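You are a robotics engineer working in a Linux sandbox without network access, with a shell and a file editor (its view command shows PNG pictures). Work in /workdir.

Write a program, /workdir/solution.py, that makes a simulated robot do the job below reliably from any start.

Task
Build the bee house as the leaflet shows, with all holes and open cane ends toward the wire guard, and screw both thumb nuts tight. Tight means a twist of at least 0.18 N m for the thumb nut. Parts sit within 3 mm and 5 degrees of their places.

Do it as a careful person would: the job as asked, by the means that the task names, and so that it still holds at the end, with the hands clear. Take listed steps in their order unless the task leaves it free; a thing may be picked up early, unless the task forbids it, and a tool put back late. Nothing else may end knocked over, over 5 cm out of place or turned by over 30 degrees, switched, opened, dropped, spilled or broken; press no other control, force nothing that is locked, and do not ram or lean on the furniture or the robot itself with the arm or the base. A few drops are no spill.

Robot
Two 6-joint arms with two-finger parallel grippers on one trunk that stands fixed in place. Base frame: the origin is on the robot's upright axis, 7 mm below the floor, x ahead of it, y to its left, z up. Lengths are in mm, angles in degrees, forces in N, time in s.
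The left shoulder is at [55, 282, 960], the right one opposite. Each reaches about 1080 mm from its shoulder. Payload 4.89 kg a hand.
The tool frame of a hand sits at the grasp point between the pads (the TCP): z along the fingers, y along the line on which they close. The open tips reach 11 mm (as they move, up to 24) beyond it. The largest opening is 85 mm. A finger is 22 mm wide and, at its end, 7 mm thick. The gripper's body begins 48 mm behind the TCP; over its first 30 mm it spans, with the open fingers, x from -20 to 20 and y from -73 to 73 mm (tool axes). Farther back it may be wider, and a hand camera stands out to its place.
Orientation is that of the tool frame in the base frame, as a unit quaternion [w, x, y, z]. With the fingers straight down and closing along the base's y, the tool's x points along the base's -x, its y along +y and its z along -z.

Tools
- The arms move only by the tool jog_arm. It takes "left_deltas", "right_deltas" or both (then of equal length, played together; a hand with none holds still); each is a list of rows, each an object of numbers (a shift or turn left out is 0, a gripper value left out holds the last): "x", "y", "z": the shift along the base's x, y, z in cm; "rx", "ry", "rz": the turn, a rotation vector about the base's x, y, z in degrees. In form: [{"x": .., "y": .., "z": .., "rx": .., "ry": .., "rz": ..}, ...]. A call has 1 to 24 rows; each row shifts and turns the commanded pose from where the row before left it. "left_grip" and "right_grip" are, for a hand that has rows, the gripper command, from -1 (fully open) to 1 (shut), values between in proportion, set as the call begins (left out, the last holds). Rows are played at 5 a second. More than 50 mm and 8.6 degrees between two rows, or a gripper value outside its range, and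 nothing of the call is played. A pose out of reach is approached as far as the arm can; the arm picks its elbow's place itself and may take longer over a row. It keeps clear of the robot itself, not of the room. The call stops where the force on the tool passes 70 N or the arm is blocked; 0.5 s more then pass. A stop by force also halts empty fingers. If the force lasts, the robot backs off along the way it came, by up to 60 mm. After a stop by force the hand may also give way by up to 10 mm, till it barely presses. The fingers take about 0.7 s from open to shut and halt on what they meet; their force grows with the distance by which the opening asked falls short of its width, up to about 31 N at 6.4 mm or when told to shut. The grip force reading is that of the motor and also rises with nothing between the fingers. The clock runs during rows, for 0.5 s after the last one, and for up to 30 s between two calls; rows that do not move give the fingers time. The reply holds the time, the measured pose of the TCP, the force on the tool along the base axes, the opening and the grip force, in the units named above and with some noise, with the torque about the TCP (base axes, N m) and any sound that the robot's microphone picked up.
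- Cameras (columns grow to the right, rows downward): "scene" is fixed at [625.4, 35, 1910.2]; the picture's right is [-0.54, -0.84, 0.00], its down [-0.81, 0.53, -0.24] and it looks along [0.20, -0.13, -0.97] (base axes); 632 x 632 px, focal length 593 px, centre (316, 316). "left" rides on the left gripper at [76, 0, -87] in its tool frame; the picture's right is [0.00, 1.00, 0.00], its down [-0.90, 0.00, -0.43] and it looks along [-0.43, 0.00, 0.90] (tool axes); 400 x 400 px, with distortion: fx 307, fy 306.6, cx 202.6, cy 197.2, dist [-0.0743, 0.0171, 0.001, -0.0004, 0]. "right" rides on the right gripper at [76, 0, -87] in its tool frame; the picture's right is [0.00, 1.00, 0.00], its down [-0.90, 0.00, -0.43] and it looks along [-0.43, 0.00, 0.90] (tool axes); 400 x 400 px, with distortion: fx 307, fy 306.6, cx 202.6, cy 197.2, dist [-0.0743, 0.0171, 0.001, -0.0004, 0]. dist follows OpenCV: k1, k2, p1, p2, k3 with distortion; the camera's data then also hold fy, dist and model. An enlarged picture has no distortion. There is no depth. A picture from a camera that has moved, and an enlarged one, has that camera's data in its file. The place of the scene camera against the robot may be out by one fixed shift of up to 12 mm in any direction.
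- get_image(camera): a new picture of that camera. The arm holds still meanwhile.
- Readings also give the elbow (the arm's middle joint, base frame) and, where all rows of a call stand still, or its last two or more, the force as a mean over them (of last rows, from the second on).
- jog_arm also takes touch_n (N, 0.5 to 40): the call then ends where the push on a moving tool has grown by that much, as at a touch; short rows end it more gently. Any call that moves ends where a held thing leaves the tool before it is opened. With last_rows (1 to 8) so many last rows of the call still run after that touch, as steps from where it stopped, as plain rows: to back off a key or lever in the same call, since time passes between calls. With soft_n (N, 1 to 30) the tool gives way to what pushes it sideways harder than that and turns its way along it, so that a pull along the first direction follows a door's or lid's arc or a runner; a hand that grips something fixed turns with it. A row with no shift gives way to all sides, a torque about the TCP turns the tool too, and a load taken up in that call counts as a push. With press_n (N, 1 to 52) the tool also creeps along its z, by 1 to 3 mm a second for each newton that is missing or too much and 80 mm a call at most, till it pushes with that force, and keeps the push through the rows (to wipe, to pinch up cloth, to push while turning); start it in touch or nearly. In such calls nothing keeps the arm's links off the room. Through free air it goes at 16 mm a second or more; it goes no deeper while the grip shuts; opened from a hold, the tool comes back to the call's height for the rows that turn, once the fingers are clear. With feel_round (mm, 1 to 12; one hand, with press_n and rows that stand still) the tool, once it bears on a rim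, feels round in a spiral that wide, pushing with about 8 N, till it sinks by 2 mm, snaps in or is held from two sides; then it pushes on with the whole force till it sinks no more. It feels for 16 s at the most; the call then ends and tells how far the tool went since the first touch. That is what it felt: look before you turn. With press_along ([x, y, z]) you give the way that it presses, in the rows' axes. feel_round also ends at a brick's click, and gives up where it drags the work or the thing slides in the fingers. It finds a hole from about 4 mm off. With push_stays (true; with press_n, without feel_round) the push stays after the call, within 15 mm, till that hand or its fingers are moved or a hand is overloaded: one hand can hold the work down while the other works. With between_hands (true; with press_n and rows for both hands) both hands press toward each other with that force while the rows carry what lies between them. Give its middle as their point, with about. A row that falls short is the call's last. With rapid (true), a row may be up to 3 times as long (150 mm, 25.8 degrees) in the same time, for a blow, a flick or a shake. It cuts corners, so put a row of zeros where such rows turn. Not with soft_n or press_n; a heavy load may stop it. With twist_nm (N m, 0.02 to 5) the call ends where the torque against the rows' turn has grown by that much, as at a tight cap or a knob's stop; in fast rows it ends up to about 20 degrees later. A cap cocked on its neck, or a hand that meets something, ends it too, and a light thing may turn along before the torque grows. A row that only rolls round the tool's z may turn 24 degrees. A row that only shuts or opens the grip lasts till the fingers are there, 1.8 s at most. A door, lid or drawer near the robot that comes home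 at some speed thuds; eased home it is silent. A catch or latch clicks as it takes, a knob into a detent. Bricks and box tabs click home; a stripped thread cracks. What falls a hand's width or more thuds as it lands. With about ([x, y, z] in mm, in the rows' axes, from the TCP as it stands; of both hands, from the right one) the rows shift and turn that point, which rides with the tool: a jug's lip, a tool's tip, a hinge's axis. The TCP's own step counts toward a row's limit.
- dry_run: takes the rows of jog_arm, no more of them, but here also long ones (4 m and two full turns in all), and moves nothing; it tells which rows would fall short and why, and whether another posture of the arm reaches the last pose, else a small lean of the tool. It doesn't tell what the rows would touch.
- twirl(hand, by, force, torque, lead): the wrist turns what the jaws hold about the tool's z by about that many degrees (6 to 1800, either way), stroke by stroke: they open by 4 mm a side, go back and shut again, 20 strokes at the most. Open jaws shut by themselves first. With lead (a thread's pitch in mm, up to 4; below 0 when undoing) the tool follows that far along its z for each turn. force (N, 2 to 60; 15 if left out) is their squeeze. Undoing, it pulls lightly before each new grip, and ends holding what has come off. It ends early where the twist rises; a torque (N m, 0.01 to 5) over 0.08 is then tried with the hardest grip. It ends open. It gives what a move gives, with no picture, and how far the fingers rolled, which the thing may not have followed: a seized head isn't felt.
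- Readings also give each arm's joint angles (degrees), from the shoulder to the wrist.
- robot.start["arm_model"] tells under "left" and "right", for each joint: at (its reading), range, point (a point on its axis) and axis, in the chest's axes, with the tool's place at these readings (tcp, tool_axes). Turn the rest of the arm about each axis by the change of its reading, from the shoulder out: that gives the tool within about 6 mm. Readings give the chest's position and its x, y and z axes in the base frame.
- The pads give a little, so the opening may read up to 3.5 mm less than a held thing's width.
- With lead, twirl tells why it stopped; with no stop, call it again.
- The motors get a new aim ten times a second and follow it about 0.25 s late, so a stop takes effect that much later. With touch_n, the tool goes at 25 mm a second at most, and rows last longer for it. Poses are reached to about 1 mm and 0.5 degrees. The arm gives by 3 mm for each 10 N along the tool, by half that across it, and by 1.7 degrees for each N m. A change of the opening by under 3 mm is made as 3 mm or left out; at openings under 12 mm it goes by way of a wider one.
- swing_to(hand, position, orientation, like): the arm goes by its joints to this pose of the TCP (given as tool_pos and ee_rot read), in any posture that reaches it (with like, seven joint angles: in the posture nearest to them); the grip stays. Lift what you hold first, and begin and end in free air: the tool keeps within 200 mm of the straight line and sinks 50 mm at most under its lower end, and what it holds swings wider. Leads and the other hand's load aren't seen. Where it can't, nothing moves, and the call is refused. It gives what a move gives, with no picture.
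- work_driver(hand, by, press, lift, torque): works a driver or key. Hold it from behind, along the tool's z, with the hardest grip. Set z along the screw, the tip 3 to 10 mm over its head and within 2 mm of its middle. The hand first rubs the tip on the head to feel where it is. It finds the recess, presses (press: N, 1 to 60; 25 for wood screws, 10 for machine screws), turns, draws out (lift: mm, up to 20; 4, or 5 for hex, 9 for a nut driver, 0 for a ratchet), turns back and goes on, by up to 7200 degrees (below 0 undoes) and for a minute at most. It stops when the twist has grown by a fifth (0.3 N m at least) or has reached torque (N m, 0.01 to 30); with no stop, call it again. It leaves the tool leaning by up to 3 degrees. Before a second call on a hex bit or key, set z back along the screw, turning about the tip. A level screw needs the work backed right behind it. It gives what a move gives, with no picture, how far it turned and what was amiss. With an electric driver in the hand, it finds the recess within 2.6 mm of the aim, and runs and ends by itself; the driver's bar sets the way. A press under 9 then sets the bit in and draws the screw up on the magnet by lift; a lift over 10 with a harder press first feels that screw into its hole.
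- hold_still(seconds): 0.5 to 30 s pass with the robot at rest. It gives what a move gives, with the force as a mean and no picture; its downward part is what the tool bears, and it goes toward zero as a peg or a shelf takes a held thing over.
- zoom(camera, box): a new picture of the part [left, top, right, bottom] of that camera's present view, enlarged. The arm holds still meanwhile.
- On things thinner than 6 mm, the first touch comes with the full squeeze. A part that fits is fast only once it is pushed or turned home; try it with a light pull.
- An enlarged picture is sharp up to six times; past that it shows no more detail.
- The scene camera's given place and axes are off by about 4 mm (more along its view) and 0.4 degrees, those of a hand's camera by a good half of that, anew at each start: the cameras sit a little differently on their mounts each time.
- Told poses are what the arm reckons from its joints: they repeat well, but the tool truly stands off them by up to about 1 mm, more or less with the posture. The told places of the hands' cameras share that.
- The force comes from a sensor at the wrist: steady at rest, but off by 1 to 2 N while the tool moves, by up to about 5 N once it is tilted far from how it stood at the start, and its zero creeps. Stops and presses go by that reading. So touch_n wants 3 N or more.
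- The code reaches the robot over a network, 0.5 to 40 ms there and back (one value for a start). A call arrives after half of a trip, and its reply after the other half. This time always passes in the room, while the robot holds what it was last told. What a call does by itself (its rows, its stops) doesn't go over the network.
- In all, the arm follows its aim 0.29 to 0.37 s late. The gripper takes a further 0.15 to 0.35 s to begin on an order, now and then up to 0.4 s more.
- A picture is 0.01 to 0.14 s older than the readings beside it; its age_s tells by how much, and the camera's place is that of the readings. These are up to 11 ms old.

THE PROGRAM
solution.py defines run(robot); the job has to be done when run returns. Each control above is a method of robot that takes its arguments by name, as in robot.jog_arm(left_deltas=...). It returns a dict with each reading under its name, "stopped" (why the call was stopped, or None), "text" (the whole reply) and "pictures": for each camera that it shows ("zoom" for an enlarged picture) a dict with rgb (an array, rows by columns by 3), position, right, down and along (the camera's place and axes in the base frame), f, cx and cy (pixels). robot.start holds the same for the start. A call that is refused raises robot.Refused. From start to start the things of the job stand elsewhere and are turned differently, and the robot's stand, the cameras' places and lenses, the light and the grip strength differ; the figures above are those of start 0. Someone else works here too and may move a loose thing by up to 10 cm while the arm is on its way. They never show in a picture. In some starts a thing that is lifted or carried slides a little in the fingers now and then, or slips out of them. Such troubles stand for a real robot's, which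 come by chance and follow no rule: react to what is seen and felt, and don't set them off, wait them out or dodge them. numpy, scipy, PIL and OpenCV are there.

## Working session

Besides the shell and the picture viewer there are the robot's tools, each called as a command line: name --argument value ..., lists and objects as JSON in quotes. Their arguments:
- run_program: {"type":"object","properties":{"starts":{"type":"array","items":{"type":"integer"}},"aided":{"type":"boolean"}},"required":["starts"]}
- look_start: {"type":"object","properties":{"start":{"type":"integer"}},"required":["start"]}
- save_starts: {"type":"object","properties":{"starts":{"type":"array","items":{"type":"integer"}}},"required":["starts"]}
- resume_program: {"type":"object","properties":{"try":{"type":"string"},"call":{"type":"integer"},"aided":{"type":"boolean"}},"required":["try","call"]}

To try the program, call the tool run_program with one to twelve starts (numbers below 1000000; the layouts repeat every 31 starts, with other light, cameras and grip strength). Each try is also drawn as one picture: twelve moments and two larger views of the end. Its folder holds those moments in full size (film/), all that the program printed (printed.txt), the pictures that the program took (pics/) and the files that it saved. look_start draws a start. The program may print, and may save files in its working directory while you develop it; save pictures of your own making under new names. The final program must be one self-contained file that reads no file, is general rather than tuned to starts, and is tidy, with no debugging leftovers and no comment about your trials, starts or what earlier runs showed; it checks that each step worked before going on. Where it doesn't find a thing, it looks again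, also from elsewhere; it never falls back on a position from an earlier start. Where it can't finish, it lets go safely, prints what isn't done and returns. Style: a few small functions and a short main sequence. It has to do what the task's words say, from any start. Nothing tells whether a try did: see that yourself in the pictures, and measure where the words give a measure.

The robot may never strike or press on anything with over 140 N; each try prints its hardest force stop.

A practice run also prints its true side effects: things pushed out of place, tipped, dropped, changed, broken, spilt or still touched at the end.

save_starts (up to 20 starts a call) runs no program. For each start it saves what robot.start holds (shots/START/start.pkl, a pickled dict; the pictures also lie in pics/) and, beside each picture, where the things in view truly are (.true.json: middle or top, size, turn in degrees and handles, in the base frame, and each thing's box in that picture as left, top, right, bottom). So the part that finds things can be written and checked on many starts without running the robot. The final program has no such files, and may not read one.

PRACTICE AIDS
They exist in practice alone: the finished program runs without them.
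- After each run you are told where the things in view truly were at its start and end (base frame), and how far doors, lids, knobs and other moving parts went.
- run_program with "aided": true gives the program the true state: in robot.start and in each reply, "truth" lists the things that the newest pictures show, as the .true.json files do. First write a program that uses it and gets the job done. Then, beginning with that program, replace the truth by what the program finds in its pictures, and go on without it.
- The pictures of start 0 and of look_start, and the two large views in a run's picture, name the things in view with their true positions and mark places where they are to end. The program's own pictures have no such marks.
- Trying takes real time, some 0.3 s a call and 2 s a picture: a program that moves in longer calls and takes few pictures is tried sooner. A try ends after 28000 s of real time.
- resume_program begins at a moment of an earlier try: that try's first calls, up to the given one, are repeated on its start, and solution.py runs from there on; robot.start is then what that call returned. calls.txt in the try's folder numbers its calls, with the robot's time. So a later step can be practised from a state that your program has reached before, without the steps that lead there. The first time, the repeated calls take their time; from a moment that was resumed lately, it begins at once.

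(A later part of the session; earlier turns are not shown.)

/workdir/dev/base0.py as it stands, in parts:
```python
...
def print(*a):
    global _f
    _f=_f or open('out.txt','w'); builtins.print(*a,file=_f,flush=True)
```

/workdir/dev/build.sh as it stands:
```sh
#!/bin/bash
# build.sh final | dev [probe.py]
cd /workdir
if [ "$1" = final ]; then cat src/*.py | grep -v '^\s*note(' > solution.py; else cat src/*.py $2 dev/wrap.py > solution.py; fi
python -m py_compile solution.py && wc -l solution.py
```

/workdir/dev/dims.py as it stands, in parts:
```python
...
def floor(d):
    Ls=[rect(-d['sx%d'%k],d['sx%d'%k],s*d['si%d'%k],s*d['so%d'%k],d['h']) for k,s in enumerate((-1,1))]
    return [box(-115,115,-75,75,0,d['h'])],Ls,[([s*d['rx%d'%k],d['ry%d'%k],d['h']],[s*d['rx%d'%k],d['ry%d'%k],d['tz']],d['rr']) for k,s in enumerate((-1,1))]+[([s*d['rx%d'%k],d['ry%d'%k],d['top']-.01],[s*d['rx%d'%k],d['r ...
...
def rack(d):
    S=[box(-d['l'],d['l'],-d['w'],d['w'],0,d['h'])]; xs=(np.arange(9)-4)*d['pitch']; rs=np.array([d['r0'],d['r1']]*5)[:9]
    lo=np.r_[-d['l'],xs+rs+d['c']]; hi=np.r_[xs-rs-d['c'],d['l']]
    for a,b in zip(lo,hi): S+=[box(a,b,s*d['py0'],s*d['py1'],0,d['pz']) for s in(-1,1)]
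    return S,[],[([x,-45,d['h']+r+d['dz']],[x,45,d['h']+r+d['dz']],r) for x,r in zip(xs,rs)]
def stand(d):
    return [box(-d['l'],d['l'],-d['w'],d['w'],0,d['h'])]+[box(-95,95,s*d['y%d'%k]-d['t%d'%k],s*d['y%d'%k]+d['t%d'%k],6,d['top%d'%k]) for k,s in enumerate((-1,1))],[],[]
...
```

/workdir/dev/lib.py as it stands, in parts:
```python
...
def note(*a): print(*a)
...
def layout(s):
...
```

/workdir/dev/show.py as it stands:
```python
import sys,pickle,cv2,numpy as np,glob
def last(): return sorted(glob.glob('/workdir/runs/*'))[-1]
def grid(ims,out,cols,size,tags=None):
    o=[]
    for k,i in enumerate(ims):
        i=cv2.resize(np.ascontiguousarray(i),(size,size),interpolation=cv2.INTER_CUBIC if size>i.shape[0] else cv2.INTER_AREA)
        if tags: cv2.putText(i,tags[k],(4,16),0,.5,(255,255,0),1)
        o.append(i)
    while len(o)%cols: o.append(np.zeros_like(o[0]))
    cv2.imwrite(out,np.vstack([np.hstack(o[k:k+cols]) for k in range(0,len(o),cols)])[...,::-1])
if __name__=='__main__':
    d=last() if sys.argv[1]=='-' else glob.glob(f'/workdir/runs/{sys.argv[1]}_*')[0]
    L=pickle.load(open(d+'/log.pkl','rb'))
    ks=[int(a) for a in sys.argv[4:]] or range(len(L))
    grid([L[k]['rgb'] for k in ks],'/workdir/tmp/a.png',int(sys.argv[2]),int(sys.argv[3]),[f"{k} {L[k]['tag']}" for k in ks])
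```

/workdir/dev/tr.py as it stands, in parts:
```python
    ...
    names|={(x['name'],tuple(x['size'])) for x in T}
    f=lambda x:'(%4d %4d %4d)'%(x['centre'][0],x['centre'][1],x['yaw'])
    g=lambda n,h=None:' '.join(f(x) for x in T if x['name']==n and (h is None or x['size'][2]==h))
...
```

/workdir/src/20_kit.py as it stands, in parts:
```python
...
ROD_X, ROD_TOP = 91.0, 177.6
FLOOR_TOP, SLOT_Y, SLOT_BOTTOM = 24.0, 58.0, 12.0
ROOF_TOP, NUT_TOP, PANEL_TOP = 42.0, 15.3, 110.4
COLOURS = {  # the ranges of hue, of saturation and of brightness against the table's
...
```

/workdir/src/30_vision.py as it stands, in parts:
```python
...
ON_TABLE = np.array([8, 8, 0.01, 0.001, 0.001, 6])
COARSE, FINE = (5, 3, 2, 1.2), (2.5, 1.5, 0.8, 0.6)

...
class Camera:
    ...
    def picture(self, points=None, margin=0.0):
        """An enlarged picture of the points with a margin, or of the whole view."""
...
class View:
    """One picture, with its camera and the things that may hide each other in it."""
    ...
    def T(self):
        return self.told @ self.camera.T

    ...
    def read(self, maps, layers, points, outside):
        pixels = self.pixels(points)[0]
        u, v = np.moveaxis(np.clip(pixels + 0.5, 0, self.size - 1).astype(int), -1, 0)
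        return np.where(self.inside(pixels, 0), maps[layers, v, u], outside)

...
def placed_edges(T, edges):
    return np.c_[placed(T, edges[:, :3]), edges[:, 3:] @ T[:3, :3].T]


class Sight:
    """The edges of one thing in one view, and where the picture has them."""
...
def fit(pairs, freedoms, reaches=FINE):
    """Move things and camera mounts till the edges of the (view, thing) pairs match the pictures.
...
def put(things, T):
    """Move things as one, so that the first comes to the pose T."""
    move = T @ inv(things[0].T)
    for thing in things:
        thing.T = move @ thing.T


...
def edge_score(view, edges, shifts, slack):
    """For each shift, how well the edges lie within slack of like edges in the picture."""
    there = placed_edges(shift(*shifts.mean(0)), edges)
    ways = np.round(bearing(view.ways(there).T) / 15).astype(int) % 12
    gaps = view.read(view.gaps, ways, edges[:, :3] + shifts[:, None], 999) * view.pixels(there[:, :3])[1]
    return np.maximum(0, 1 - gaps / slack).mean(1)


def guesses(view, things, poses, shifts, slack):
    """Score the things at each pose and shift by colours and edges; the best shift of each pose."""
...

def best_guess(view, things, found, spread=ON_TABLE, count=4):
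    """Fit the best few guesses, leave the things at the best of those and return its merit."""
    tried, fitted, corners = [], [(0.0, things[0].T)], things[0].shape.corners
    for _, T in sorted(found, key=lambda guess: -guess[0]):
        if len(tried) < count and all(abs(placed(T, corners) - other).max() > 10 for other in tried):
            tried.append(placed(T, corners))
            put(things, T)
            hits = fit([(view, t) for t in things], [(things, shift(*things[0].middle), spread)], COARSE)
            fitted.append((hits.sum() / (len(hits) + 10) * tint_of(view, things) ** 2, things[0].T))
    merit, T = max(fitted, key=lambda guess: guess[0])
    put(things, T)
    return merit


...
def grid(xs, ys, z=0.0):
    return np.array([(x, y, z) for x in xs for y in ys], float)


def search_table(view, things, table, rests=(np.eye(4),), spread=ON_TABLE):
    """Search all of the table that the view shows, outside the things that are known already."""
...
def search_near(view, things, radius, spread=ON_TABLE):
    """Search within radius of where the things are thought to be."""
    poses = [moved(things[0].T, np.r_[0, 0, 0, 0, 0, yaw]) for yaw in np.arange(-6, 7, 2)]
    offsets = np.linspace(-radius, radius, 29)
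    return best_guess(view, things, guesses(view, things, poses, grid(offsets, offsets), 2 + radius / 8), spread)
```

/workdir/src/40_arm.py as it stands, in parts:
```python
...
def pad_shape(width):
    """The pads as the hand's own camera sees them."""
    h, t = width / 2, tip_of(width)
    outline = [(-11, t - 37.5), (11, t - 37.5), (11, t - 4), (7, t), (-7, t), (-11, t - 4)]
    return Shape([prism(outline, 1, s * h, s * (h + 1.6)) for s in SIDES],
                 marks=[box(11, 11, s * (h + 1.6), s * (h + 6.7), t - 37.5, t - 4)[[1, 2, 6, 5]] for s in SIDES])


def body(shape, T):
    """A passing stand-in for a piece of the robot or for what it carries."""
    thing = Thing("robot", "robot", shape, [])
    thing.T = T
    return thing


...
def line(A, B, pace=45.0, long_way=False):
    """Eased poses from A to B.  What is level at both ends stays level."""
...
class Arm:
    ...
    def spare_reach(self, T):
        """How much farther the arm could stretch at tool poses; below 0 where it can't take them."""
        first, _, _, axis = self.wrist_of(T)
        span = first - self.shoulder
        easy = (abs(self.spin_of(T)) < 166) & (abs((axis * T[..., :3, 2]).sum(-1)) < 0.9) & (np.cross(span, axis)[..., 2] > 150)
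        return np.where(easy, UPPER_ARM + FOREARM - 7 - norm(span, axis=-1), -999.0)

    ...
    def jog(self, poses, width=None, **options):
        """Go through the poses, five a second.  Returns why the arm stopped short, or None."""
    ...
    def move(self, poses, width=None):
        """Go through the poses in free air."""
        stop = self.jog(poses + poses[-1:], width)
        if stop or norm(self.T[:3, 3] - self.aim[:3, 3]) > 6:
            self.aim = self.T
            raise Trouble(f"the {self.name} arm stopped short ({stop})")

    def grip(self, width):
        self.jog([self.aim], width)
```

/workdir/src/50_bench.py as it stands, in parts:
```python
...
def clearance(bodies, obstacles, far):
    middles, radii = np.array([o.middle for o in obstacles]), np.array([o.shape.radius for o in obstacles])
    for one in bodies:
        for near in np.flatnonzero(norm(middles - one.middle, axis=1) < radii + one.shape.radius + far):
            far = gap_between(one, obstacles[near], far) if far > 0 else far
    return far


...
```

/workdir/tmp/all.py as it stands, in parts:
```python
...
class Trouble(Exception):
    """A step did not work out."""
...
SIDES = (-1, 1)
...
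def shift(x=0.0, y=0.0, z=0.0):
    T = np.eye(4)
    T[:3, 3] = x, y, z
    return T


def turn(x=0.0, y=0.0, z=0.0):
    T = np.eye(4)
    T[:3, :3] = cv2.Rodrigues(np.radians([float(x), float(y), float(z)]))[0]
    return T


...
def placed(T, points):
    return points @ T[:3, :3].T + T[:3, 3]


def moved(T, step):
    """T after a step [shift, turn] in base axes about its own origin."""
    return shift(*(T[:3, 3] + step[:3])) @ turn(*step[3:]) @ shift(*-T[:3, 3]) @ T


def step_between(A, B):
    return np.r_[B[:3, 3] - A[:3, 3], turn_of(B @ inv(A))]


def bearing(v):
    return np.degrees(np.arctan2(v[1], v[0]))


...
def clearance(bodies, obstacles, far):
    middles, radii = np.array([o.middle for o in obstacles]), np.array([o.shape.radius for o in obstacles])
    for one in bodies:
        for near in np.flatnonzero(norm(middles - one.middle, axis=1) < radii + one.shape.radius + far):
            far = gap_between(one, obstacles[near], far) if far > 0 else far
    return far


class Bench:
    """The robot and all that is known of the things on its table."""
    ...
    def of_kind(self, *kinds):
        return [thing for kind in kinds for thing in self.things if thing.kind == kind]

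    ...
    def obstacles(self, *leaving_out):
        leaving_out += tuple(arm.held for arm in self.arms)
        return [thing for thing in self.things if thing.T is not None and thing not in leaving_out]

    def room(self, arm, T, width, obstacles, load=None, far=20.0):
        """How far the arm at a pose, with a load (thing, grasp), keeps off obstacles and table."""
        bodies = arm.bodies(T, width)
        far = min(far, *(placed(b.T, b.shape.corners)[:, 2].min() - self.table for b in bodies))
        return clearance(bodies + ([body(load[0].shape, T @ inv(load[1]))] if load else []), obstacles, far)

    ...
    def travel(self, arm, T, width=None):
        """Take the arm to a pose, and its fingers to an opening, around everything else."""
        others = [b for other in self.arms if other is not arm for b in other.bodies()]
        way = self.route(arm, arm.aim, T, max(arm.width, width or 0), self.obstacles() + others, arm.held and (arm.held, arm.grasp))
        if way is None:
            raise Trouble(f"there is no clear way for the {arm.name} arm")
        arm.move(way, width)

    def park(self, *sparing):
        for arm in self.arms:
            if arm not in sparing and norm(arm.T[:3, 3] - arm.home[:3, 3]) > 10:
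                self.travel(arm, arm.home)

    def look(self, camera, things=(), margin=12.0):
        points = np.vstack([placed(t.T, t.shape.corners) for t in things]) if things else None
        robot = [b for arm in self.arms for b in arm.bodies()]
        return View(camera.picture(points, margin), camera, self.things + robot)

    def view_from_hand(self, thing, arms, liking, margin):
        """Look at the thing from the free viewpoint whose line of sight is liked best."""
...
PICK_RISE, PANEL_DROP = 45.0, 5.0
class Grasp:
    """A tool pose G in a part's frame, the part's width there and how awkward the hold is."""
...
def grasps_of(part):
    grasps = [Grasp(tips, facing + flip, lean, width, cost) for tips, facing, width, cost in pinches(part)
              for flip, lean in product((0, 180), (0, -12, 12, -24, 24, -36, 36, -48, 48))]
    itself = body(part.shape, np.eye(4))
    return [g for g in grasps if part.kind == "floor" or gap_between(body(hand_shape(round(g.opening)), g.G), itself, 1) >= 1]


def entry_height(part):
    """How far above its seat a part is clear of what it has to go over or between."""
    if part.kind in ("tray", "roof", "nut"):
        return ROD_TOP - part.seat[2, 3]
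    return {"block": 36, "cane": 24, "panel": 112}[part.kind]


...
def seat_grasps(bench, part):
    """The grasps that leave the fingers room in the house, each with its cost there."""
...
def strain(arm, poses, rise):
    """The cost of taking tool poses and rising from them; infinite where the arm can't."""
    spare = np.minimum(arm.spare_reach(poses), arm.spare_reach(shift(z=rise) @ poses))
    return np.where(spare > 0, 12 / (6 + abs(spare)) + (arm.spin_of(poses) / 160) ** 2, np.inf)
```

```bash
cd /workdir && export OMP_NUM_THREADS=1 OPENBLAS_NUM_THREADS=1 && sed -i 's/middles, radii = np.array(\[o.middle for o in obstacles\]),/middles, radii = np.reshape([o.middle for o in obstacles], (-1, 3)),/' src/50_bench.py
python tmp/study.py "range(0,16)" > tmp/o1 2>&1 & python tmp/study.py "range(16,31)" > tmp/o2 2>&1; wait; cat tmp/o1; tail -n 15 tmp/o2
```

```text
2.3019981384277344 [(112, 252, 1.2), (48, 126, 1.0), (48, 126, 1.0), (80, 132, 1.3), (36, 126, 1.0), (98, 126, 0.8), (98, 126, 0.8), (36, 126, 1.0), (92, 132, 1.3), (36, 126, 1.0), (98, 126, 0.6), (98, 126, 0.0), (98, 126, 0.6), (36, 126, 1.0), (94, 248, 0.4), (94, 248, 0.4), (124, 126, 0.0), (108, 108, 0.0), (108, 108, 0.0)]
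 0  912 -150   90 R1  R1  R1  hlr R1  R1  hrr R1  R1  R1  hrr R0  R0  R1  L6  XX  R1  R1  R0  2s
 1  908 -198    6 R2  R2  R1  L2  XX  R1  R1  R1  R1  XX  R2  R0  R1  R1  R2  R4  R0  R2  R0  3s
 2  881 -168  -95 R1  R2  R1  L1  R1  R1  hrr R1  R1  R1  R1  R0  R0  R1  L3  hlr R0  R1  R0  2s
 3  883  127 -177 L1  L1  L2  L1  L2  L1  L1  L1  L1  L2  L1  L0  L1  L1  L0  L1  R3  hrl R2  3s
 4  942  -41 -106 R2  R2  R1  L1  L1  L1  R2  R1  R1  L1  L2  R1  R1  R1  R7  hlr PP  R3  R1  2s
 5  895 -198  -81 R1  R1  R1  R1  R1  R0  hrr R1  R1  R1  hrr R0  R0  R1  L5  XX  R1  R1  R0  2s
 6  841 -301   88 R1  hrr R1  R1  R1  R0  hrr R1  R1  R1  R1  R0  R0  R1  L7  hlr R0  R0    ? 2s
 7  896  -34   94 L1  R2  R1  L1  L1  R1  L3  R1  L1  R1  R2  R0  R0  R1  L1  XX  R3  R1  R0  2s
 8  920  -38  -67 R2  R2  R1  L2  R1  R1  hrr R1  R1  R1  L7  R0  R1  R1  L1  L5  PP  R1  R1  2s
 9  904   -1  -78 L1  R5  R1  L1  R1  R1  hrr R1  L1  L1  L2  R0  R1  R1  L1  L6  PP  R1  R1  2s
10  915   -6  -78 R2  hrl R2  L1  L1  R1  hrr R1  L1  L1  L2  R1  R1  R1  L1  L7  PP  R1  R1  2s
11  865 -114  -84 R1  R1  R1  hlr R1  R0  hrr R1  L2  R1  R1  R0  R0  R1  L1  L7  R1  R1  R0  2s
12  878   19 -172 L2  L3  R1  L1  L2  L1  R1  L1  L1  L2  L2  L0  L1  L1  L0  L1  R1  R3  hrl 2s
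13  925 -222   86 R1  R1  R1  R1  R1  R1  hrr R1  R1  R1  R1  R0  R0  R1  R7  XX  R1  R1  R0  2s
14  883 -139  158 R2  R1  R2  R3  R1  R1  R1  R1  R1  R1  R1  R0  R1  R1  L2  L2  R1    ?   ? 2s
15  919   35 -162 L2  hrl hrl L1  L2  L1  L2  L1  L1  L3  L2  L1  L1  L1  L1  L3  PP  hrl hrl 2s
16  922 -174   78 R1  R1  R2  L2  R1  R1  R2  R1  R1  R1  R1  R0  R0  R1  hlr hlr R1  R1  R0  3s
17  930  141   -7 L2  L2  XX  L2  L1  L1  XX  XX  L1  L1  L1  L3  XX  XX  L1  L1  R5  R1  L5  3s
18  838 -304 -177 R1  R1  R1  R1  R1  R1  R1  R1  R1  R1  R1  R0  R0  R1  L6  hlr R0  R0  PP  3s
19  840 -240 -109 R1  R1  R1  R1  R1  R0  R1  R1  R1  R1  R1  R0  R0  R1  R7  hlr R0  R0    ? 2s
20  904 -140   50 R2  R1  R1  L2  R1  R1  R1  R1  R1  R2  R1  R0  R0  R1  hlr hlr R1  R2  R0  2s
21  878   65  -17 L2  R1  R2  L1  L1  R1  R2  R2  L1  R1  L1  L1  R1  R2  L1  L1  R2  R0    ? 3s
22  896 -125  -94 R1  R2  R1  R2  R1  R1  R2  R1  R1  R1  R1  R0  R0  R1  L3  hlr R1  R1  R0  2s
23  903 -406  -92 R1  R1  R1  R1  R1  R0  R3  R1  R1  R1  R1  R0  R0  R1  hlr XX  R1  R0  R0  2s
24  894 -334  174 R2  R1  R1  R2  R1  R1  R1  R1  R1  R1  R1  R0  R1  R2  R3  hlr R0  R0  R0  2s
25  909 -277   32 R2  R1  R1  R1  R1  R1  R1  R1  R1  R1  R1  R0  R0  R1  hlr hlr R0  R2  R0  2s
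26  933 -227  121 R2  R1  R1  R2  R1  R1  R1  R1  R1  R1  R1  R0  R0  R1  L6  XX  R1  R0  R1  2s
27  871 -154  178 L2  R1  R1  L2  R1  R1  R1  R1  L1  R2  R1  R0  R1  R1  L2  L5  R0  R1    ? 2s
28  896 -123  -96 R1  R1  R1  L1  R1  R1  R2  R1  R1  R1  R1  R0  R0  R1  L3  hlr R1  R1  R0  2s
29  912 -111   95 R1  R1  R1  L1  R1  R1  R3  R1  R1  R1  R1  R0  R0  R1  L3  XX  PP  R1  R0  2s
30  886 -285 -180 R2  R1  R1  R2  R1  R1  R1  R1  R1  R1  R1  R0  R1  R1  L7  hlr R0  R1    ? 2s
```

```bash
cd /workdir && export OMP_NUM_THREADS=1 OPENBLAS_NUM_THREADS=1 && sed -i 's/abs(self.spin_of(T)) < 166/abs(self.spin_of(T)) < 171/' src/40_arm.py && cat > tmp/study.py <<'E'
import sys; sys.path.insert(0,'dev')
from lib import *
b0=layout(0); SG=[seat_grasps(b0,p) for p in b0.parts]; GR=[grasps_of(p) for p in b0.parts]
for s in eval(sys.argv[1]):
    b=layout(s); t0=time.time(); PK=[]
    for i,p in enumerate(b.parts):
        if p.T is None: PK.append(np.full((2,len(GR[i])),np.inf)); continue
        G=np.array([g.G for g in GR[i]]); ob=[o for o in b.obstacles(p) if o not in b.parts[:i]]
        st=np.array([strain(a,p.T@G,PICK_RISE) for a in b.arms])
        for k,j in zip(*np.nonzero(st<99)):
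            if b.room(b.arms[k],p.T@G[j],GR[i][j].opening,ob,far=1)<1: st[k,j]=np.inf
        PK.append(st)
    steps=np.array([(x,y,0,0,0,a) for x in range(-96,13,12) for y in range(-96,97,16) for a in range(-90,91,6)]); ob=b.obstacles(b.floor)
    steps=np.array([d for d in steps if not d.any() or all(clearance([body(b.floor.shape,moved(b.floor.T,d*k))],ob,6)>=6 for k in (1,.5,.75,.25))])
    F=np.array([moved(b.floor.T,d)@turn(z=f) for d in steps for f in (0,180)]); steps=np.repeat(steps,2,0); t1=time.time()-t0
    for vertical in (1,0):
        tot=0; rows=[]
        for i,p in enumerate(b.parts):
            js=[j for j,g in enumerate(GR[i]) if g in SG[i] and (p.kind!='nut' or g.cost<(.01 if vertical else 1))]
            G=np.array([GR[i][j].G for j in js]); c=np.array([SG[i][GR[i][j]] for j in js])
            st=np.min([[strain(a,F[:,None]@(p.seat@tw@G),entry_height(p)+8)+c for a in b.arms] for tw in (p.twins if p.kind!='block' else p.twins[:1])],0)
            d=(st+PK[i][:,None,js]).min((0,2)); rows.append(np.minimum(np.minimum(d,st.min((0,2))+10),100))
        rows=np.array(rows); pen=norm(steps[:,:2],axis=1)/25+abs(steps[:,5])/15+3*steps.any(1)
        k=(rows.sum(0)+pen).argmin()
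        print('%2d'%s,'%4d %4d %4d'%(*b.floor.T[:2,3],bearing(b.floor.T[:3,0])) if vertical else ' '*14,'| %3d %3d %3d |'%tuple(steps[k,[0,1,5]]),' '.join('%2d'%min(99,r) for r in rows[:,k]),len(F),'%.0f %.0fs'%(t1,time.time()-t0),flush=True)
        if rows[:,k].max()<99 and norm(steps[k,:2])<50 and abs(steps[k,5])<30: break
E
python tmp/study.py "range(0,16)" > tmp/o1 2>&1 & python tmp/study.py "range(16,31)" > tmp/o2 2>&1; wait; cat tmp/o1 tmp/o2; python - <<'E'
import sys; sys.path.insert(0,'dev')
from lib import *
for s in range(31):
    b=layout(s); r=b.of_kind('roof')[0]; a=b.arms[1]
    G=np.array([g.G for g in grasps_of(r) if g.cost<1.5]); sp=a.spare_reach(r.T@G).max()
    if sp<15: print(s,r.T[:2,3],bearing(r.T[:3,0]).round(),sp.round())
    for n in b.of_kind('nut','block'):
        if n.T is not None and norm(n.T[:2,3]-a.shoulder[:2])>900: print('   ',s,n.name,n.T[:2,3],bearing(n.T[:3,0]).round())
E
```

```text
 0  912 -150   90 | -24 -32  18 |  1  1  1 11  1  0  2  1  1  1  1  0  0  1  3  7  1  0  0 624 3 5s
 1  908 -198    6 | -24   0 -24 |  2  1  1  2  1  1  1  1  1  1  1  0  1  1  2  3  0  0 99 468 4 5s
 1                | -24   0 -24 |  2  1  1  2  1  1  1  1  1  1  1  0  1  1  2  3  0  0  0 468 4 7s
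 2  881 -168  -95 |   0   0  18 |  1  2  1  1  1  0  2  1  1  1  1  0  0  1  2  7  0  0  0 362 4 5s
 3  883  127 -177 | -12 -16  60 |  1  1  1  1  1  1  1  1  1  1  1  0  0  1  0 13  2 11 10 474 4 6s
 3                | -12 -32 -48 |  1  1  1  1  1  1  1  1  1  1  1  0  1  1  0  1  5  1  1 474 4 7s
 4  942  -41 -106 | -60   0  24 |  1  1  1  1  1  1  4  1  1  1  2  0  0  1  1  6 12 99  2 1920 4 10s
 4                | -72  64  30 |  2  1  1  1  1  1  3  1  1  1  1  0  0  1  1  3 11  1  1 1920 4 16s
 5  895 -198  -81 | -24   0  18 |  1  1  1  1  1  0  1  1  1  1  1  0  0  1  2  6  0  0  0 350 3 4s
 6  841 -301   88 |   0  64  42 |  1  1  1  1  1  0  1  1  1  1  1  0  0  1  2  3  0  0 10 1658 4 9s
 6                |   0  64  42 |  1  1  1  1  1  0  1  1  1  1  1  0  0  1  2  3  0  0 10 1658 4 15s
 7  896  -34   94 | -60 -32   6 |  1  2  1  1  1  0  2  1  1  1  1  0  0  1  1  3  1  1  0 474 4 5s
 7                | -60   0   0 |  1  2  1  1  1  1  2  1  1  1  1  0  0  1  1  3  1  0  0 474 4 6s
 8  920  -38  -67 | -48  16 -18 |  1  2  1  2  1  1  2  1  1  1  2  0  0  1  1  6 11 10  1 574 4 5s
 8                | -24   0   6 |  2  2  1  2  1  1  2  1  1  1  2  0  0  1  1  2 11  1  1 574 4 7s
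 9  904   -1  -78 | -24  16   0 |  1  5  1  1  1  1  4  1  1  1  1  0  0  1  1  3 11 10 99 96 3 4s
 9                | -24  16   0 |  1  5  1  1  1  1  4  1  1  1  1  0  0  1  1  3 11  1  0 96 3 4s
10  915   -6  -78 |  12  48  30 |  2  2  2  1  1  1  2  1  1  1  2  1  1  1  1  2 11 10 99 164 3 4s
10                |  12  16  18 |  2  2  2  1  1  1  2  1  1  1  3  1  1  1  1  3 11  1  1 164 3 4s
11  865 -114  -84 | -12  16   0 |  3  1  1  1  2  2  0  2  1  2  0  1  1  2  6  1  1  0  2 80 4 4s
12  878   19 -172 | -12   0 -24 |  2  1  2  2  1  1  1  1  1  1  1  0  1  1  1  0  1  0 99 388 4 5s
12                | -12 -16 -24 |  2  1  2  2  1  1  1  1  1  1  1  0  1  1  1  0  1  0  1 388 4 6s
13  925 -222   86 | -48   0   0 |  1  1  1  1  1  0  2  1  1  1  1  0  0  1  6 12  0  1  0 568 4 5s
14  883 -139  158 | -12 -16 -36 |  1  1  2  2  1  0  1  1  1  1  1  0  0  1  2  3  1 10 11 1196 4 7s
14                |   0   0   0 |  2  1  2  3  1  1  1  1  1  1  1  0  1  1  2  2  1 10 11 1196 4 11s
15  919   35 -162 | -12  16 -48 |  1  2  2  1  1  1  3  2  1  1  1  1  1  2  1  1 10 10 99 204 4 4s
15                | -24   0 -12 |  2 12  1  1  2  1  1  1  1  3  2  1  1  1  1  1 11 12  4 204 4 5s
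16  922 -174   78 | -48  32  42 |  2  1  2  1  1  1  1  1  1  1  1  0  0  1  2  3  0  0  1 952 4 7s
16                | -48  32  42 |  2  1  2  1  1  1  1  1  1  1  1  0  0  1  2  3  0  0  0 952 4 10s
17  930  141   -7 | -36  16  18 |  3  1  4  2  1  1  1  2  1  1  0  0  1  3  1  0  3 10 99 450 4 5s
17                | -36  16  18 |  3  1  4  2  1  1  1  2  1  1  0  0  1  3  1  0  3  1 11 450 4 6s
18  838 -304 -177 | -12  96 -18 |  2  1  1  1  1  1  1  1  1  1  1  0  0  1  3  2  0  0 10 1614 4 9s
18                | -12  96 -18 |  2  1  1  1  1  1  1  1  1  1  1  0  0  1  3  2  0  0 10 1614 4 14s
19  840 -240 -109 |   0   0  30 |  1  1  1  1  1  0  2  1  1  1  1  0  0  1  3  7  0  0 10 504 4 5s
19                |   0   0  30 |  1  1  1  1  1  0  2  1  1  1  1  0  0  1  3  7  0  0 10 504 4 6s
20  904 -140   50 | -48   0  54 |  1  1  2  1  1  0  2  1  1  1  1  0  0  1  1  6  2  0  0 2900 4 14s
20                | -24  16  72 |  1  1  2  1  1  1  1  1  1  1  1  0  0  1  2  3  2  0  0 2900 4 23s
21  878   65  -17 | -84 -80 -72 |  1  1  2  1  1  1  1  1  1  1  1  0  0  1  0  2  0  2 10 1638 5 10s
21                | -36 -16 -12 |  2  1  2  1  1  1  1  1  1  1  1  0  1  1  0  0  1  0 11 1638 5 15s
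22  896 -125  -94 | -48  16   6 |  1  2  1  2  1  0  2  1  1  1  1  0  0  1  1  7  0  1  0 458 4 5s
22                | -12  16  30 |  1  2  1  2  1  1  2  1  1  1  1  0  0  1  1  3  2  0  0 458 4 6s
23  903 -406  -92 | -48 -32   0 |  1  1  1  1  1  0  2  1  1  1  1  0  0  1 10 11  0  0  0 1406 3 8s
23                | -48 -32   0 |  1  1  1  1  1  0  2  1  1  1  1  0  0  1 10 11  0  0  0 1406 3 12s
24  894 -334  174 | -48  16 -12 |  2  1  1  1  1  1  1  1  1  1  1  0  0  1  3  5  0  0  0 1306 4 8s
24                | -48  16 -12 |  2  1  1  1  1  1  1  1  1  1  1  0  0  1  3  5  0  0  0 1306 4 11s
25  909 -277   32 | -60  16 -54 |  2  1  1  1  1  1  1  1  1  1  1  0  0  1  6  3  0  0  1 2158 4 11s
25                | -48  48 -54 |  2  1  1  1  1  1  1  1  1  1  1  0  0  1  5  3  0  0  0 2158 4 19s
26  933 -227  121 | -60 -16 -36 |  1  1  1  2  1  0  2  1  1  1  1  0  0  1  7 12  0  0  0 1772 4 10s
26                | -12   0   0 |  1  1  1  2  1  1  1  1  1  1  1  0  0  1  5  8  1  0  0 1772 4 16s
27  871 -154  178 | -24  16 -42 |  2  1  1  2  1  1  1  1  1  1  1  0  0  1  1  2  0  0 11 554 4 6s
27                | -24  16 -30 |  2  1  1  2  1  1  1  1  1  1  1  0  0  1  1  1  0  0 10 554 4 8s
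28  896 -123  -96 |   0 -16  18 |  1  1  1  1  1  1  2  1  1  1  1  0  0  1  2  8  2 99  1 106 4 4s
28                |   0 -16  18 |  1  1  1  1  1  1  2  1  1  1  1  0  0  1  2  8  2  0  0 106 4 5s
29  912 -111   95 | -24   0 -12 |  1  1  1  1  1  1  2  1  1  1  1  0  0  1  3 13 10 99  0 80 4 4s
29                |  12   0  12 |  1  1  1  1  1  1  2  1  1  1  1  0  0  1  3  8 14  1  1 80 4 4s
30  886 -285 -180 | -24  48 -48 |  2  1  1  2  1  1  1  1  2  1  1  0  0  1  3  5  0  0 10 1420 4 9s
30                | -24  96 -24 |  2  1  1  2  1  1  1  1  2  1  1  0  0  1  3  2  0  0 10 1420 4 13s
    3 thumb nut [ 960.36 -395.45] -0.0
4 [1029.83 -363.19] -78.0 -42.0
8 [ 992.98 -323.41] -78.0 -15.0
9 [1034.2  -255.75] -80.0 -72.0
    9 drilled block [1032. -460.] -25.0
10 [ 990.17 -304.82] -72.0 -4.0
    11 thumb nut [ 955.53 -543.89] -0.0
    12 thumb nut [1031.93 -347.92] 0.0
15 [ 999.71 -195.05] -77.0 -50.0
    15 thumb nut [1013.45 -380.32] -0.0
17 [ 985.34 -154.73] -48.0 1.0
29 [ 982.61 -392.84] -93.0 -4.0
```

```bash
cd /workdir && cat >> src/40_arm.py <<'E'
    def settle(self, T):
        """Come to a pose as closely as the joints' play allows, by dropping onto it anew."""
        self.move(line(self.aim, T, 20))
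        for _ in range(4):
            error = step_between(self.T, T)
            if norm(error[:2]) < 0.4 and norm(error[3:]) < 0.25:
                break
            self.move([shift(z=4) @ self.aim, moved(self.aim, 0.6 * error)])
        note('settled', step_between(self.T, T))

    def lower(self, depth, force=5.0):
        """Go down by feel.  Returns how much of the depth was left at the touch."""
        goal = self.T[2, 3] - depth
        heights = np.r_[np.arange(depth, 9, -5.0)[1:], np.arange(min(8, depth - 1), 0, -2.0), 0]
        self.jog([shift(z=height - depth) @ self.aim for height in heights], touch_n=force)
        note('lowered', depth, 'left', self.T[2, 3] - goal, self.force, self.torque)
        return self.T[2, 3] - goal

E
cat > src/55_survey.py <<'E'

# -------------------------------------------------------------------------------------- survey

def fill_holders(bench):
    """Assume canes in the rack and panels in the stand, to search for each lot as a whole."""
    bench.rack.T = bench.stand.T = np.eye(4)
    for cane, nest in zip(bench.of_kind("cane"), (-3, -1, 1, 3, -4, -2, 0, 2, 4)):
        cane.holder, cane.T = bench.rack, shift(RACK_PITCH * nest, 0, 6 + cane.shape.high[2])
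    for panel, side in zip(bench.of_kind("panel"), SIDES):
        panel.holder, panel.T = bench.stand, shift(0, 22 * side, 6)


def sort_canes(bench, view):
    """Find in which nest of the rack each cane lies, and which way round."""
    nests, canes = set(range(-4, 5)), bench.lot(bench.rack)[1:]
    for cane in canes:
        cane.T = np.eye(4)
    for cane in canes:
        poses = [bench.rack.T @ shift(RACK_PITCH * nest, 0, 6 + cane.shape.high[2]) @ turn(z=yaw) for nest in nests for yaw in (0, 180)]
        merit = best_guess(view, [cane], guesses(view, [cane], poses, grid(range(-3, 4), range(-4, 5, 2)), 1.5), ON_TABLE / 4, FINE)
        note(cane.name, merit, step_between(np.eye(4), inv(bench.rack.T) @ cane.T))
        nests.discard(round((inv(bench.rack.T) @ cane.T)[0, 3] / RACK_PITCH))


def inspect(bench, thing, arms, spread=ON_TABLE):
    """Measure a roughly known thing from near by and see which way round it is."""
    lot, start = bench.lot(thing), thing.T
    slant = 0.6 if thing.kind == "block" else 0.4 if thing.kind == "tray" or thing is bench.stand else None
    view = bench.view_from_hand(thing, arms, lambda sight: -3 * sight[2] - (8 * abs(abs(sight @ start[:3, 1]) - slant) if slant else 0), 35)
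    fitted = []
    for yaw in (0, 180) if slant else (0,):
        put(lot, start @ turn(z=yaw))
        fitted.append((search_near(view, lot, 35, spread), thing.T))
    merit, T = max(fitted, key=lambda guess: guess[0])
    put(lot, T)
    note('inspect', thing.name, view.camera.name, np.array([m for m, _ in fitted]), T[:3, 3], round(bearing(T[:3, 0]), 1))
    if thing is bench.rack and merit > FOUND:
        sort_canes(bench, view)
    return view if merit > FOUND else None


def calibrate_on_pads(arm):
    """Find where the hand's camera sits from how it sees its own finger pads."""
    pairs, shifts = [], np.array(list(product(range(-10, 11), repeat=3)))
    for width in (20, 50, 85):
        arm.grip(width)
        pads = body(pad_shape(arm.width), arm.T)
        pairs.append((View(arm.camera.picture(placed(pads.T, pads.shape.corners), 9), arm.camera, []), pads))
    score = sum(edge_score(view, placed_edges(pads.T, Sight(view, pads).edges), shifts, 1.5) for view, pads in pairs)
    arm.camera.T = arm.camera.T @ shift(*-shifts[score.argmax()] @ pairs[0][0].T[:3, :3])
    fit(pairs, [([arm.camera], None, np.repeat([1, 0.1], 3))], (0.7, 0.5, 0.4))
    return pairs


def calibrate_hand(bench, arm):
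    """Find how the hand's camera is mounted.  Returns the table's height as this hand sees it."""
    for thing in sorted(bench.of_kind("tray", "roof", "floor"), key=lambda thing: norm(thing.middle - arm.shoulder)):
        bench.view_from_hand(thing, [arm], lambda sight: 0, 60)
        pairs = calibrate_on_pads(arm)
        views = [inspect(bench, thing, [arm], AT_ANY_HEIGHT)]
        if views[0]:
            views += [bench.view_from_hand(thing, [arm], lambda sight: 3 * min(0.5, side * sight[1]), 12) for side in SIDES]
            freedoms = [([arm.camera], None, np.repeat([1, 0.3], 3)), ([thing], shift(*thing.middle), AT_ANY_HEIGHT)]
            hits = fit(pairs + [(view, thing) for view in views], freedoms, (1.2, 0.8, 0.6, 0.5))
            note('mount', arm.name, step_between(np.eye(4), arm.camera.T), hits.mean(), thing.T[2, 3])
            if hits.mean() > 0.7:
                return thing.T[2, 3]
    raise Trouble(f"the {arm.name} hand's camera could not be calibrated")


def calibrate_scene(bench, view):
    """Find how the scene camera is mounted from the things that the hands have measured."""
    things = bench.of_kind("floor", "roof", "tray", "block")
    true = bench.floor.T
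    search_near(view, things, 35, np.repeat([10, 0.5], 3))
    bench.scene.T = inv(view.told) @ true @ inv(bench.floor.T) @ view.T
    put(things, true)
    hits = fit([(view, thing) for thing in things], [([bench.scene], None, np.repeat([10, 0.5], 3))], COARSE)
    search_near(view, [bench.leaflet], 35)
    note('scene', step_between(np.eye(4), bench.scene.T), hits.mean())


def survey(bench):
    """Draw the arms back, find everything from above and measure it from the hands."""
    for arm in bench.arms:
        arm.move(line(arm.aim, arm.home))
    fill_holders(bench)
    overview = bench.look(bench.scene)
    lots = [*bench.of_kind("roof", "tray", "floor"), bench.rack, bench.stand, *bench.of_kind("block", "nut")]
    for thing in (bench.leaflet, *lots):
        thing.T = np.eye(4)
        merit = search_table(overview, bench.lot(thing), bench.table)
        note('coarse', thing.name, round(merit, 2))
    bench.table = np.mean([calibrate_hand(bench, arm) for arm in bench.arms])
    for thing in (bench.leaflet, *lots):
        put(bench.lot(thing), shift(z=bench.table - thing.T[2, 3]) @ thing.T)
    lost = [thing for thing in sorted(lots, key=lambda thing: thing.T[1, 3]) if not inspect(bench, thing, bench.arms)]
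    calibrate_scene(bench, overview)
    for thing in lost:
        find(bench, thing)

E
python - <<'E'
p='/workdir/src/30_vision.py'; s=open(p).read()
s=s.replace("COARSE, FINE =","AT_ANY_HEIGHT = np.array([8, 8, 10, 0.001, 0.001, 6])\nFOUND = 0.35\nCOARSE, FINE =")
s=s.replace("spread=ON_TABLE, count=4):","spread=ON_TABLE, reaches=COARSE):").replace("len(tried) < count","len(tried) < 4").replace("shift(*things[0].middle), spread)], COARSE)","shift(*things[0].middle), spread)], reaches)")
open(p,'w').write(s)
p='/workdir/src/20_kit.py'; s=open(p).read()
s=s.replace("ROOF_TOP, NUT_TOP, PANEL_TOP = 42.0, 15.3, 110.4","ROOF_TOP, NUT_TOP, PANEL_TOP, RACK_PITCH = 42.0, 15.3, 110.4, 33.0")
open(p,'w').write(s)
E
cat > tmp/probe2.py <<'E'

def run(robot):
    b = Bench(robot); survey(b)
    arm = b.arms[1]; nut = min(b.of_kind('nut'), key=lambda n: n.T[0, 3]); b.park(arm)
    rod = min([b.floor.T @ shift(s * ROD_X, 0, ROD_TOP) for s in SIDES], key=lambda T: norm(T[:3, 3] - arm.shoulder))
    lean = 0 if b.floor.T[1, 3] < -280 else 24
    g = Grasp((0, 0, 5), 0, -lean, 27.7, 0)
    nut.T = shift(*nut.T[:3, 3])
    b.travel(arm, shift(z=40) @ nut.T @ g.G, 42)
    v = b.look(arm.camera, [nut]); T0 = nut.T
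    h = fit([(v, nut)], [([nut], shift(*nut.middle), np.array([3, 3, .01, .001, .001, .001]))]); note('nut', h.mean(), step_between(T0, nut.T))
    arm.settle(shift(z=15) @ nut.T @ g.G); arm.lower(15); arm.grip(0); note('width', arm.width, arm.force)
    arm.held, arm.grasp = nut, inv(nut.T) @ arm.T
    arm.move(line(arm.aim, shift(z=40) @ arm.aim))
    yaw = bearing(rod[:3, 3] - arm.shoulder); local = inv(b.floor.T) @ rod
    b.travel(arm, shift(*rod[:3, 3] + [0, 0, 22]) @ turn(z=yaw) @ arm.grasp)
    v = b.look(arm.camera, [nut], 30); v2 = b.look(arm.camera); T0 = nut.T; F0 = b.floor.T
    h = fit([(v, nut), (v, b.floor), (v2, b.floor)], [([nut], nut.T, np.array([2, 2, 2, 1, 1, .001])), ([b.floor], b.floor.T, ON_TABLE / 4)])
    note('in hand', h.mean(), step_between(T0, nut.T), step_between(F0, b.floor.T)); arm.grasp = inv(nut.T) @ arm.T
    rod = b.floor.T @ local
    at = lambda z, a: shift(*rod[:3, 3] + [0, 0, z]) @ turn(z=yaw + a) @ arm.grasp
    arm.settle(at(3, 45)); arm.lower(12, 4); b.look(arm.camera, [nut], 20)
    st = lambda tag: note(tag, (nut.T - rod)[:3, 3], arm.force, arm.torque, arm.width)
    st('on tip'); z = (nut.T - rod)[2, 3]
    for k in range(6):
        stop = arm.jog([at(z - .3 * a / 90, 45 - a) for a in np.linspace(0, 90, 13)[1:]]); z -= .3; st('turned %s' % stop)
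        arm.grip(38); st('open')
        keep = nut.T; arm.held = None
        v = b.look(arm.camera, [nut], 12); h = fit([(v, nut)], [([nut], shift(*nut.middle), np.array([2, 2, 2, 2, 2, .001]))]); note('  seen', h.mean(), (nut.T - rod)[:3, 3], nut.T[:3, 2])
        arm.move([at(z, a - 45) for a in np.linspace(0, 90, 13)[1:]]); arm.held = nut; arm.grip(0); st('shut')
    if lean == 0:
        for k in range(3):
            r = robot.twirl(hand='right', by=1080, lead=1.0, torque=.25); arm.read(r); arm.aim = arm.T; note(r['text'][-700:]); st('twirled')
            v = b.look(arm.camera, [nut], 20); h = fit([(v, nut)], [([nut], shift(*nut.middle), np.array([2, 2, 5, 2, 2, .001]))], COARSE + FINE); note('  seen', h.mean(), (nut.T - rod)[:3, 3], nut.T[:3, 2])
    arm.grip(45); arm.move(line(arm.aim, shift(z=30) @ arm.aim))
E
dev/build.sh dev tmp/probe2.py
```

```text
1069 solution.py
```

run_program --starts '[6,0]' --aided true

```text
start 6: the program ran to its end; ended at 110 s after 49 calls; force stops 0; side effects: none; picture: runs/012_start6/film.png
truly, at the start (base frame, mm): bee house floor middle [841.0, -301.0, 827.0], turned 88.0 degrees; nest tray middle [831.0, 29.0, 760.0], turned -100.0 degrees; drilled block middle [606.0, -432.0, 755.0], turned 82.0 degrees; drilled block middle [595.0, -548.0, 755.0], turned 101.0 degrees; nest tray middle [991.0, 14.0, 753.0], turned -90.0 degrees; thick bamboo cane middle [662.0, -122.0, 753.0], turned -97.0 degrees; thick bamboo cane middle [653.0, -188.0, 753.0], turned -97.0 degrees; thick bamboo cane middle [645.0, -253.0, 753.0], turned 83.0 degrees; thick bamboo cane middle [636.0, -322.0, 753.0], turned -97.0 degrees; nest tray middle [705.0, 43.0, 751.0], turned -100.0 degrees; thin bamboo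 cane middle [665.0, -92.0, 751.0], turned -97.0 degrees; thin bamboo cane middle [657.0, -158.0, 751.0], turned 83.0 degrees; thin bamboo cane middle [649.0, -223.0, 751.0], turned -97.0 degrees; thin bamboo cane middle [641.0, -289.0, 751.0], turned -97.0 degrees; thin bamboo cane middle [632.0, -354.0, 751.0], turned -97.0 degrees; back panel middle [911.0, 246.0, 800.0], turned -26.0 degrees
truly, at the end (base frame, mm): bee house floor middle [841.0, -301.0, 827.0], turned 88.0 degrees; nest tray middle [831.0, 29.0, 760.0], turned -100.0 degrees; drilled block middle [606.0, -432.0, 755.0], turned 82.0 degrees; drilled block middle [595.0, -548.0, 755.0], turned 101.0 degrees; nest tray middle [991.0, 14.0, 753.0], turned -90.0 degrees; thick bamboo cane middle [662.0, -122.0, 753.0], turned -97.0 degrees; thick bamboo cane middle [653.0, -188.0, 753.0], turned -97.0 degrees; thick bamboo cane middle [645.0, -253.0, 753.0], turned 83.0 degrees; thick bamboo cane middle [636.0, -322.0, 753.0], turned -97.0 degrees; nest tray middle [705.0, 43.0, 751.0], turned -100.0 degrees; thin bamboo cane middle [665.0, -92.0, 751.0], turned -97.0 degrees; thin bamboo cane middle [657.0, -158.0, 751.0], turned 83.0 degrees; thin bamboo cane middle [649.0, -223.0, 751.0], turned -97.0 degrees; thin bamboo cane middle [641.0, -289.0, 751.0], turned -97.0 degrees; thin bamboo cane middle [632.0, -354.0, 751.0], turned -97.0 degrees; back panel middle [911.0, 246.0, 800.0], turned -26.0 degrees
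ch, thing, bench.arms)]
                                                                                    ~~~~~~~^^^^^^^^^^^^^^^^^^^^^^^^^^
  File "solution.py", line 869, in inspect
    view = bench.view_from_hand(thing, arms, lambda sight: -3 * sight[2] - (8 * abs(abs(sight @ start[:3, 1]) - slant) if slant else 0), 35)
  File "solution.py", line 837, in view_from_hand
    self.travel(arm, T, 85)
    ~~~~~~~~~~~^^^^^^^^^^^^
  File "solution.py", line 807, in travel
    raise Trouble(f"there is no clear way for the {arm.name} arm")
<run_path>.Trouble: there is no clear way for the left arm

real 77 s, cpu 13 s, calls 49

start 0: the program ran to its end; ended at 107 s after 50 calls; force stops 0; side effects: none; picture: runs/012_start0/film.png
truly, at the start (base frame, mm): bee house floor middle [912.0, -150.0, 836.0], turned 90.0 degrees; nest tray middle [867.0, 122.0, 769.0], turned -86.0 degrees; drilled block middle [727.0, -415.0, 764.0], turned -97.0 degrees; drilled block middle [700.0, -532.0, 764.0], turned -97.0 degrees; nest tray middle [1042.0, 167.0, 762.0], turned 1.0 degrees; thick bamboo cane middle [725.0, -81.0, 762.0], turned -86.0 degrees; thick bamboo cane middle [729.0, -147.0, 762.0], turned -86.0 degrees; thick bamboo cane middle [733.0, -213.0, 762.0], turned 94.0 degrees; thick bamboo cane middle [737.0, -282.0, 762.0], turned -86.0 degrees; nest tray middle [735.0, 101.0, 760.0], turned -84.0 degrees; thin bamboo cane middle [723.0, -51.0, 760.0], turned -86.0 degrees; thin bamboo cane middle [727.0, -117.0, 760.0], turned 94.0 degrees; thin bamboo cane middle [731.0, -183.0, 760.0], turned -86.0 degrees; thin bamboo cane middle [735.0, -249.0, 760.0], turned -86.0 degrees; thin bamboo cane middle [739.0, -315.0, 760.0],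 turned -86.0 degrees; back panel middle [953.0, 354.0, 809.0], turned 27.0 degrees
truly, at the end (base frame, mm): bee house floor middle [912.0, -150.0, 836.0], turned 90.0 degrees; nest tray middle [867.0, 122.0, 769.0], turned -86.0 degrees; drilled block middle [727.0, -415.0, 764.0], turned -97.0 degrees; drilled block middle [700.0, -532.0, 764.0], turned -97.0 degrees; nest tray middle [1042.0, 167.0, 762.0], turned 1.0 degrees; thick bamboo cane middle [725.0, -81.0, 762.0], turned -86.0 degrees; thick bamboo cane middle [729.0, -147.0, 762.0], turned -86.0 degrees; thick bamboo cane middle [733.0, -213.0, 762.0], turned 94.0 degrees; thick bamboo cane middle [737.0, -282.0, 762.0], turned -86.0 degrees; nest tray middle [735.0, 101.0, 760.0], turned -84.0 degrees; thin bamboo cane middle [723.0, -51.0, 760.0], turned -86.0 degrees; thin bamboo cane middle [727.0, -117.0, 760.0], turned 94.0 degrees; thin bamboo cane middle [731.0, -183.0, 760.0], turned -86.0 degrees; thin bamboo cane middle [735.0, -249.0, 760.0], turned -86.0 degrees; thin bamboo cane middle [739.0, -315.0, 760.0], turned -86.0 degrees; back panel middle [953.0, 354.0, 809.0], turned 27.0 degrees
h, thing, bench.arms)]
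                                                                                    ~~~~~~~^^^^^^^^^^^^^^^^^^^^^^^^^^
  File "solution.py", line 869, in inspect
    view = bench.view_from_hand(thing, arms, lambda sight: -3 * sight[2] - (8 * abs(abs(sight @ start[:3, 1]) - slant) if slant else 0), 35)
  File "solution.py", line 837, in view_from_hand
    self.travel(arm, T, 85)
    ~~~~~~~~~~~^^^^^^^^^^^^
  File "solution.py", line 807, in travel
    raise Trouble(f"there is no clear way for the {arm.name} arm")
<run_path>.Trouble: there is no clear way for the right arm

real 77 s, cpu 11 s, calls 50
```

```bash
cd /workdir && tail -n +13 runs/012_start6/out.txt; tail -n 36 runs/012_start0/out.txt
```

```text
[14 31s] inspect blue tray left [0.87 0.71] [704.7   43.44 738.24] -99.8
[19 43s] mount left [-2.23  0.8   0.31  0.17  0.09  0.26] 0.8982630272952854 737.6416407952073
[31 64s] inspect floor right [0.8] [ 840.57 -298.79  737.85] -91.6
[36 76s] mount right [ 1.11  0.5   0.54  0.03 -0.28 -0.19] 0.8495549813379271 737.8482546634191
[38 82s] inspect thumb nut right [0.79] [ 541.85 -718.95  737.74] -8.0
[40 85s] inspect thumb nut right [0.8] [ 634.96 -647.5   737.74] -5.6
[42 90s] inspect roof right [0.94] [ 848.48 -587.25  737.75] -28.5
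[44 95s] inspect drilled block right [0.36 0.84] [ 595.62 -547.05  737.74] 101.0
[46 99s] inspect drilled block right [0.38 0.9 ] [ 606.41 -431.06  737.75] 82.8
[48 104s] inspect floor right [0.81] [ 840.55 -300.01  737.75] -91.5
[49 110s] Traceback (most recent call last):
  File "solution.py", line 1067, in run
    try: _run(_Rec(robot))
         ~~~~^^^^^^^^^^^^^
  File "solution.py", line 1010, in run
    b = Bench(robot); survey(b)
                      ~~~~~~^^^
  File "solution.py", line 937, in survey
    lost = [thing for thing in sorted(lots, key=lambda thing: thing.T[1, 3]) if not inspect(bench, thing, bench.arms)]
                                                                                    ~~~~~~~^^^^^^^^^^^^^^^^^^^^^^^^^^
  File "solution.py", line 869, in inspect
    view = bench.view_from_hand(thing, arms, lambda sight: -3 * sight[2] - (8 * abs(abs(sight @ start[:3, 1]) - slant) if slant else 0), 35)
  File "solution.py", line 837, in view_from_hand
    self.travel(arm, T, 85)
    ~~~~~~~~~~~^^^^^^^^^^^^
  File "solution.py", line 807, in travel
    raise Trouble(f"there is no clear way for the {arm.name} arm")
<run_path>.Trouble: there is no clear way for the left arm

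[3 6s] coarse floor 0.9
[3 6s] coarse cane rack 0.0
[3 6s] coarse panel stand 0.76
[3 6s] coarse drilled block 0.51
[3 6s] coarse drilled block 0.48
[3 6s] coarse thumb nut 0.78
[3 6s] coarse thumb nut 0.73
[14 28s] inspect blue tray left [0.82 0.67] [734.73 100.66 747.11] -84.0
[19 40s] mount left [-0.89  0.91 -0.82  0.06  0.12  0.2 ] 0.8582593250444049 747.4863862046434
[32 62s] inspect blue tray right [0.85 0.64] [734.97 100.94 747.63] -84.1
[36 72s] mount right [ 0.31 -0.11  4.85 -0.    0.03  0.13] 0.889561809761311 746.9993875400322
[39 80s] inspect thumb nut right [0.75] [ 772.42 -680.7   747.24] -2.6
[41 83s] inspect thumb nut right [0.75] [ 802.86 -590.13  747.24] -8.6
[43 88s] inspect drilled block right [0.83 0.55] [ 700.23 -531.48  747.24] -96.5
[45 94s] inspect roof right [0.97] [ 931.34 -427.83  747.24] -176.5
[47 99s] inspect drilled block right [0.83 0.54] [ 727.28 -414.54  747.24] -97.3
[50 107s] inspect floor right [0.86] [ 912.98 -150.29  747.24] -89.6
[50 107s] Traceback (most recent call last):
  File "solution.py", line 1067, in run
    try: _run(_Rec(robot))
         ~~~~^^^^^^^^^^^^^
  File "solution.py", line 1010, in run
    b = Bench(robot); survey(b)
                      ~~~~~~^^^
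  File "solution.py", line 937, in survey
    lost = [thing for thing in sorted(lots, key=lambda thing: thing.T[1, 3]) if not inspect(bench, thing, bench.arms)]
                                                                                    ~~~~~~~^^^^^^^^^^^^^^^^^^^^^^^^^^
  File "solution.py", line 869, in inspect
    view = bench.view_from_hand(thing, arms, lambda sight: -3 * sight[2] - (8 * abs(abs(sight @ start[:3, 1]) - slant) if slant else 0), 35)
  File "solution.py", line 837, in view_from_hand
    self.travel(arm, T, 85)
    ~~~~~~~~~~~^^^^^^^^^^^^
  File "solution.py", line 807, in travel
    raise Trouble(f"there is no clear way for the {arm.name} arm")
<run_path>.Trouble: there is no clear way for the right arm
```

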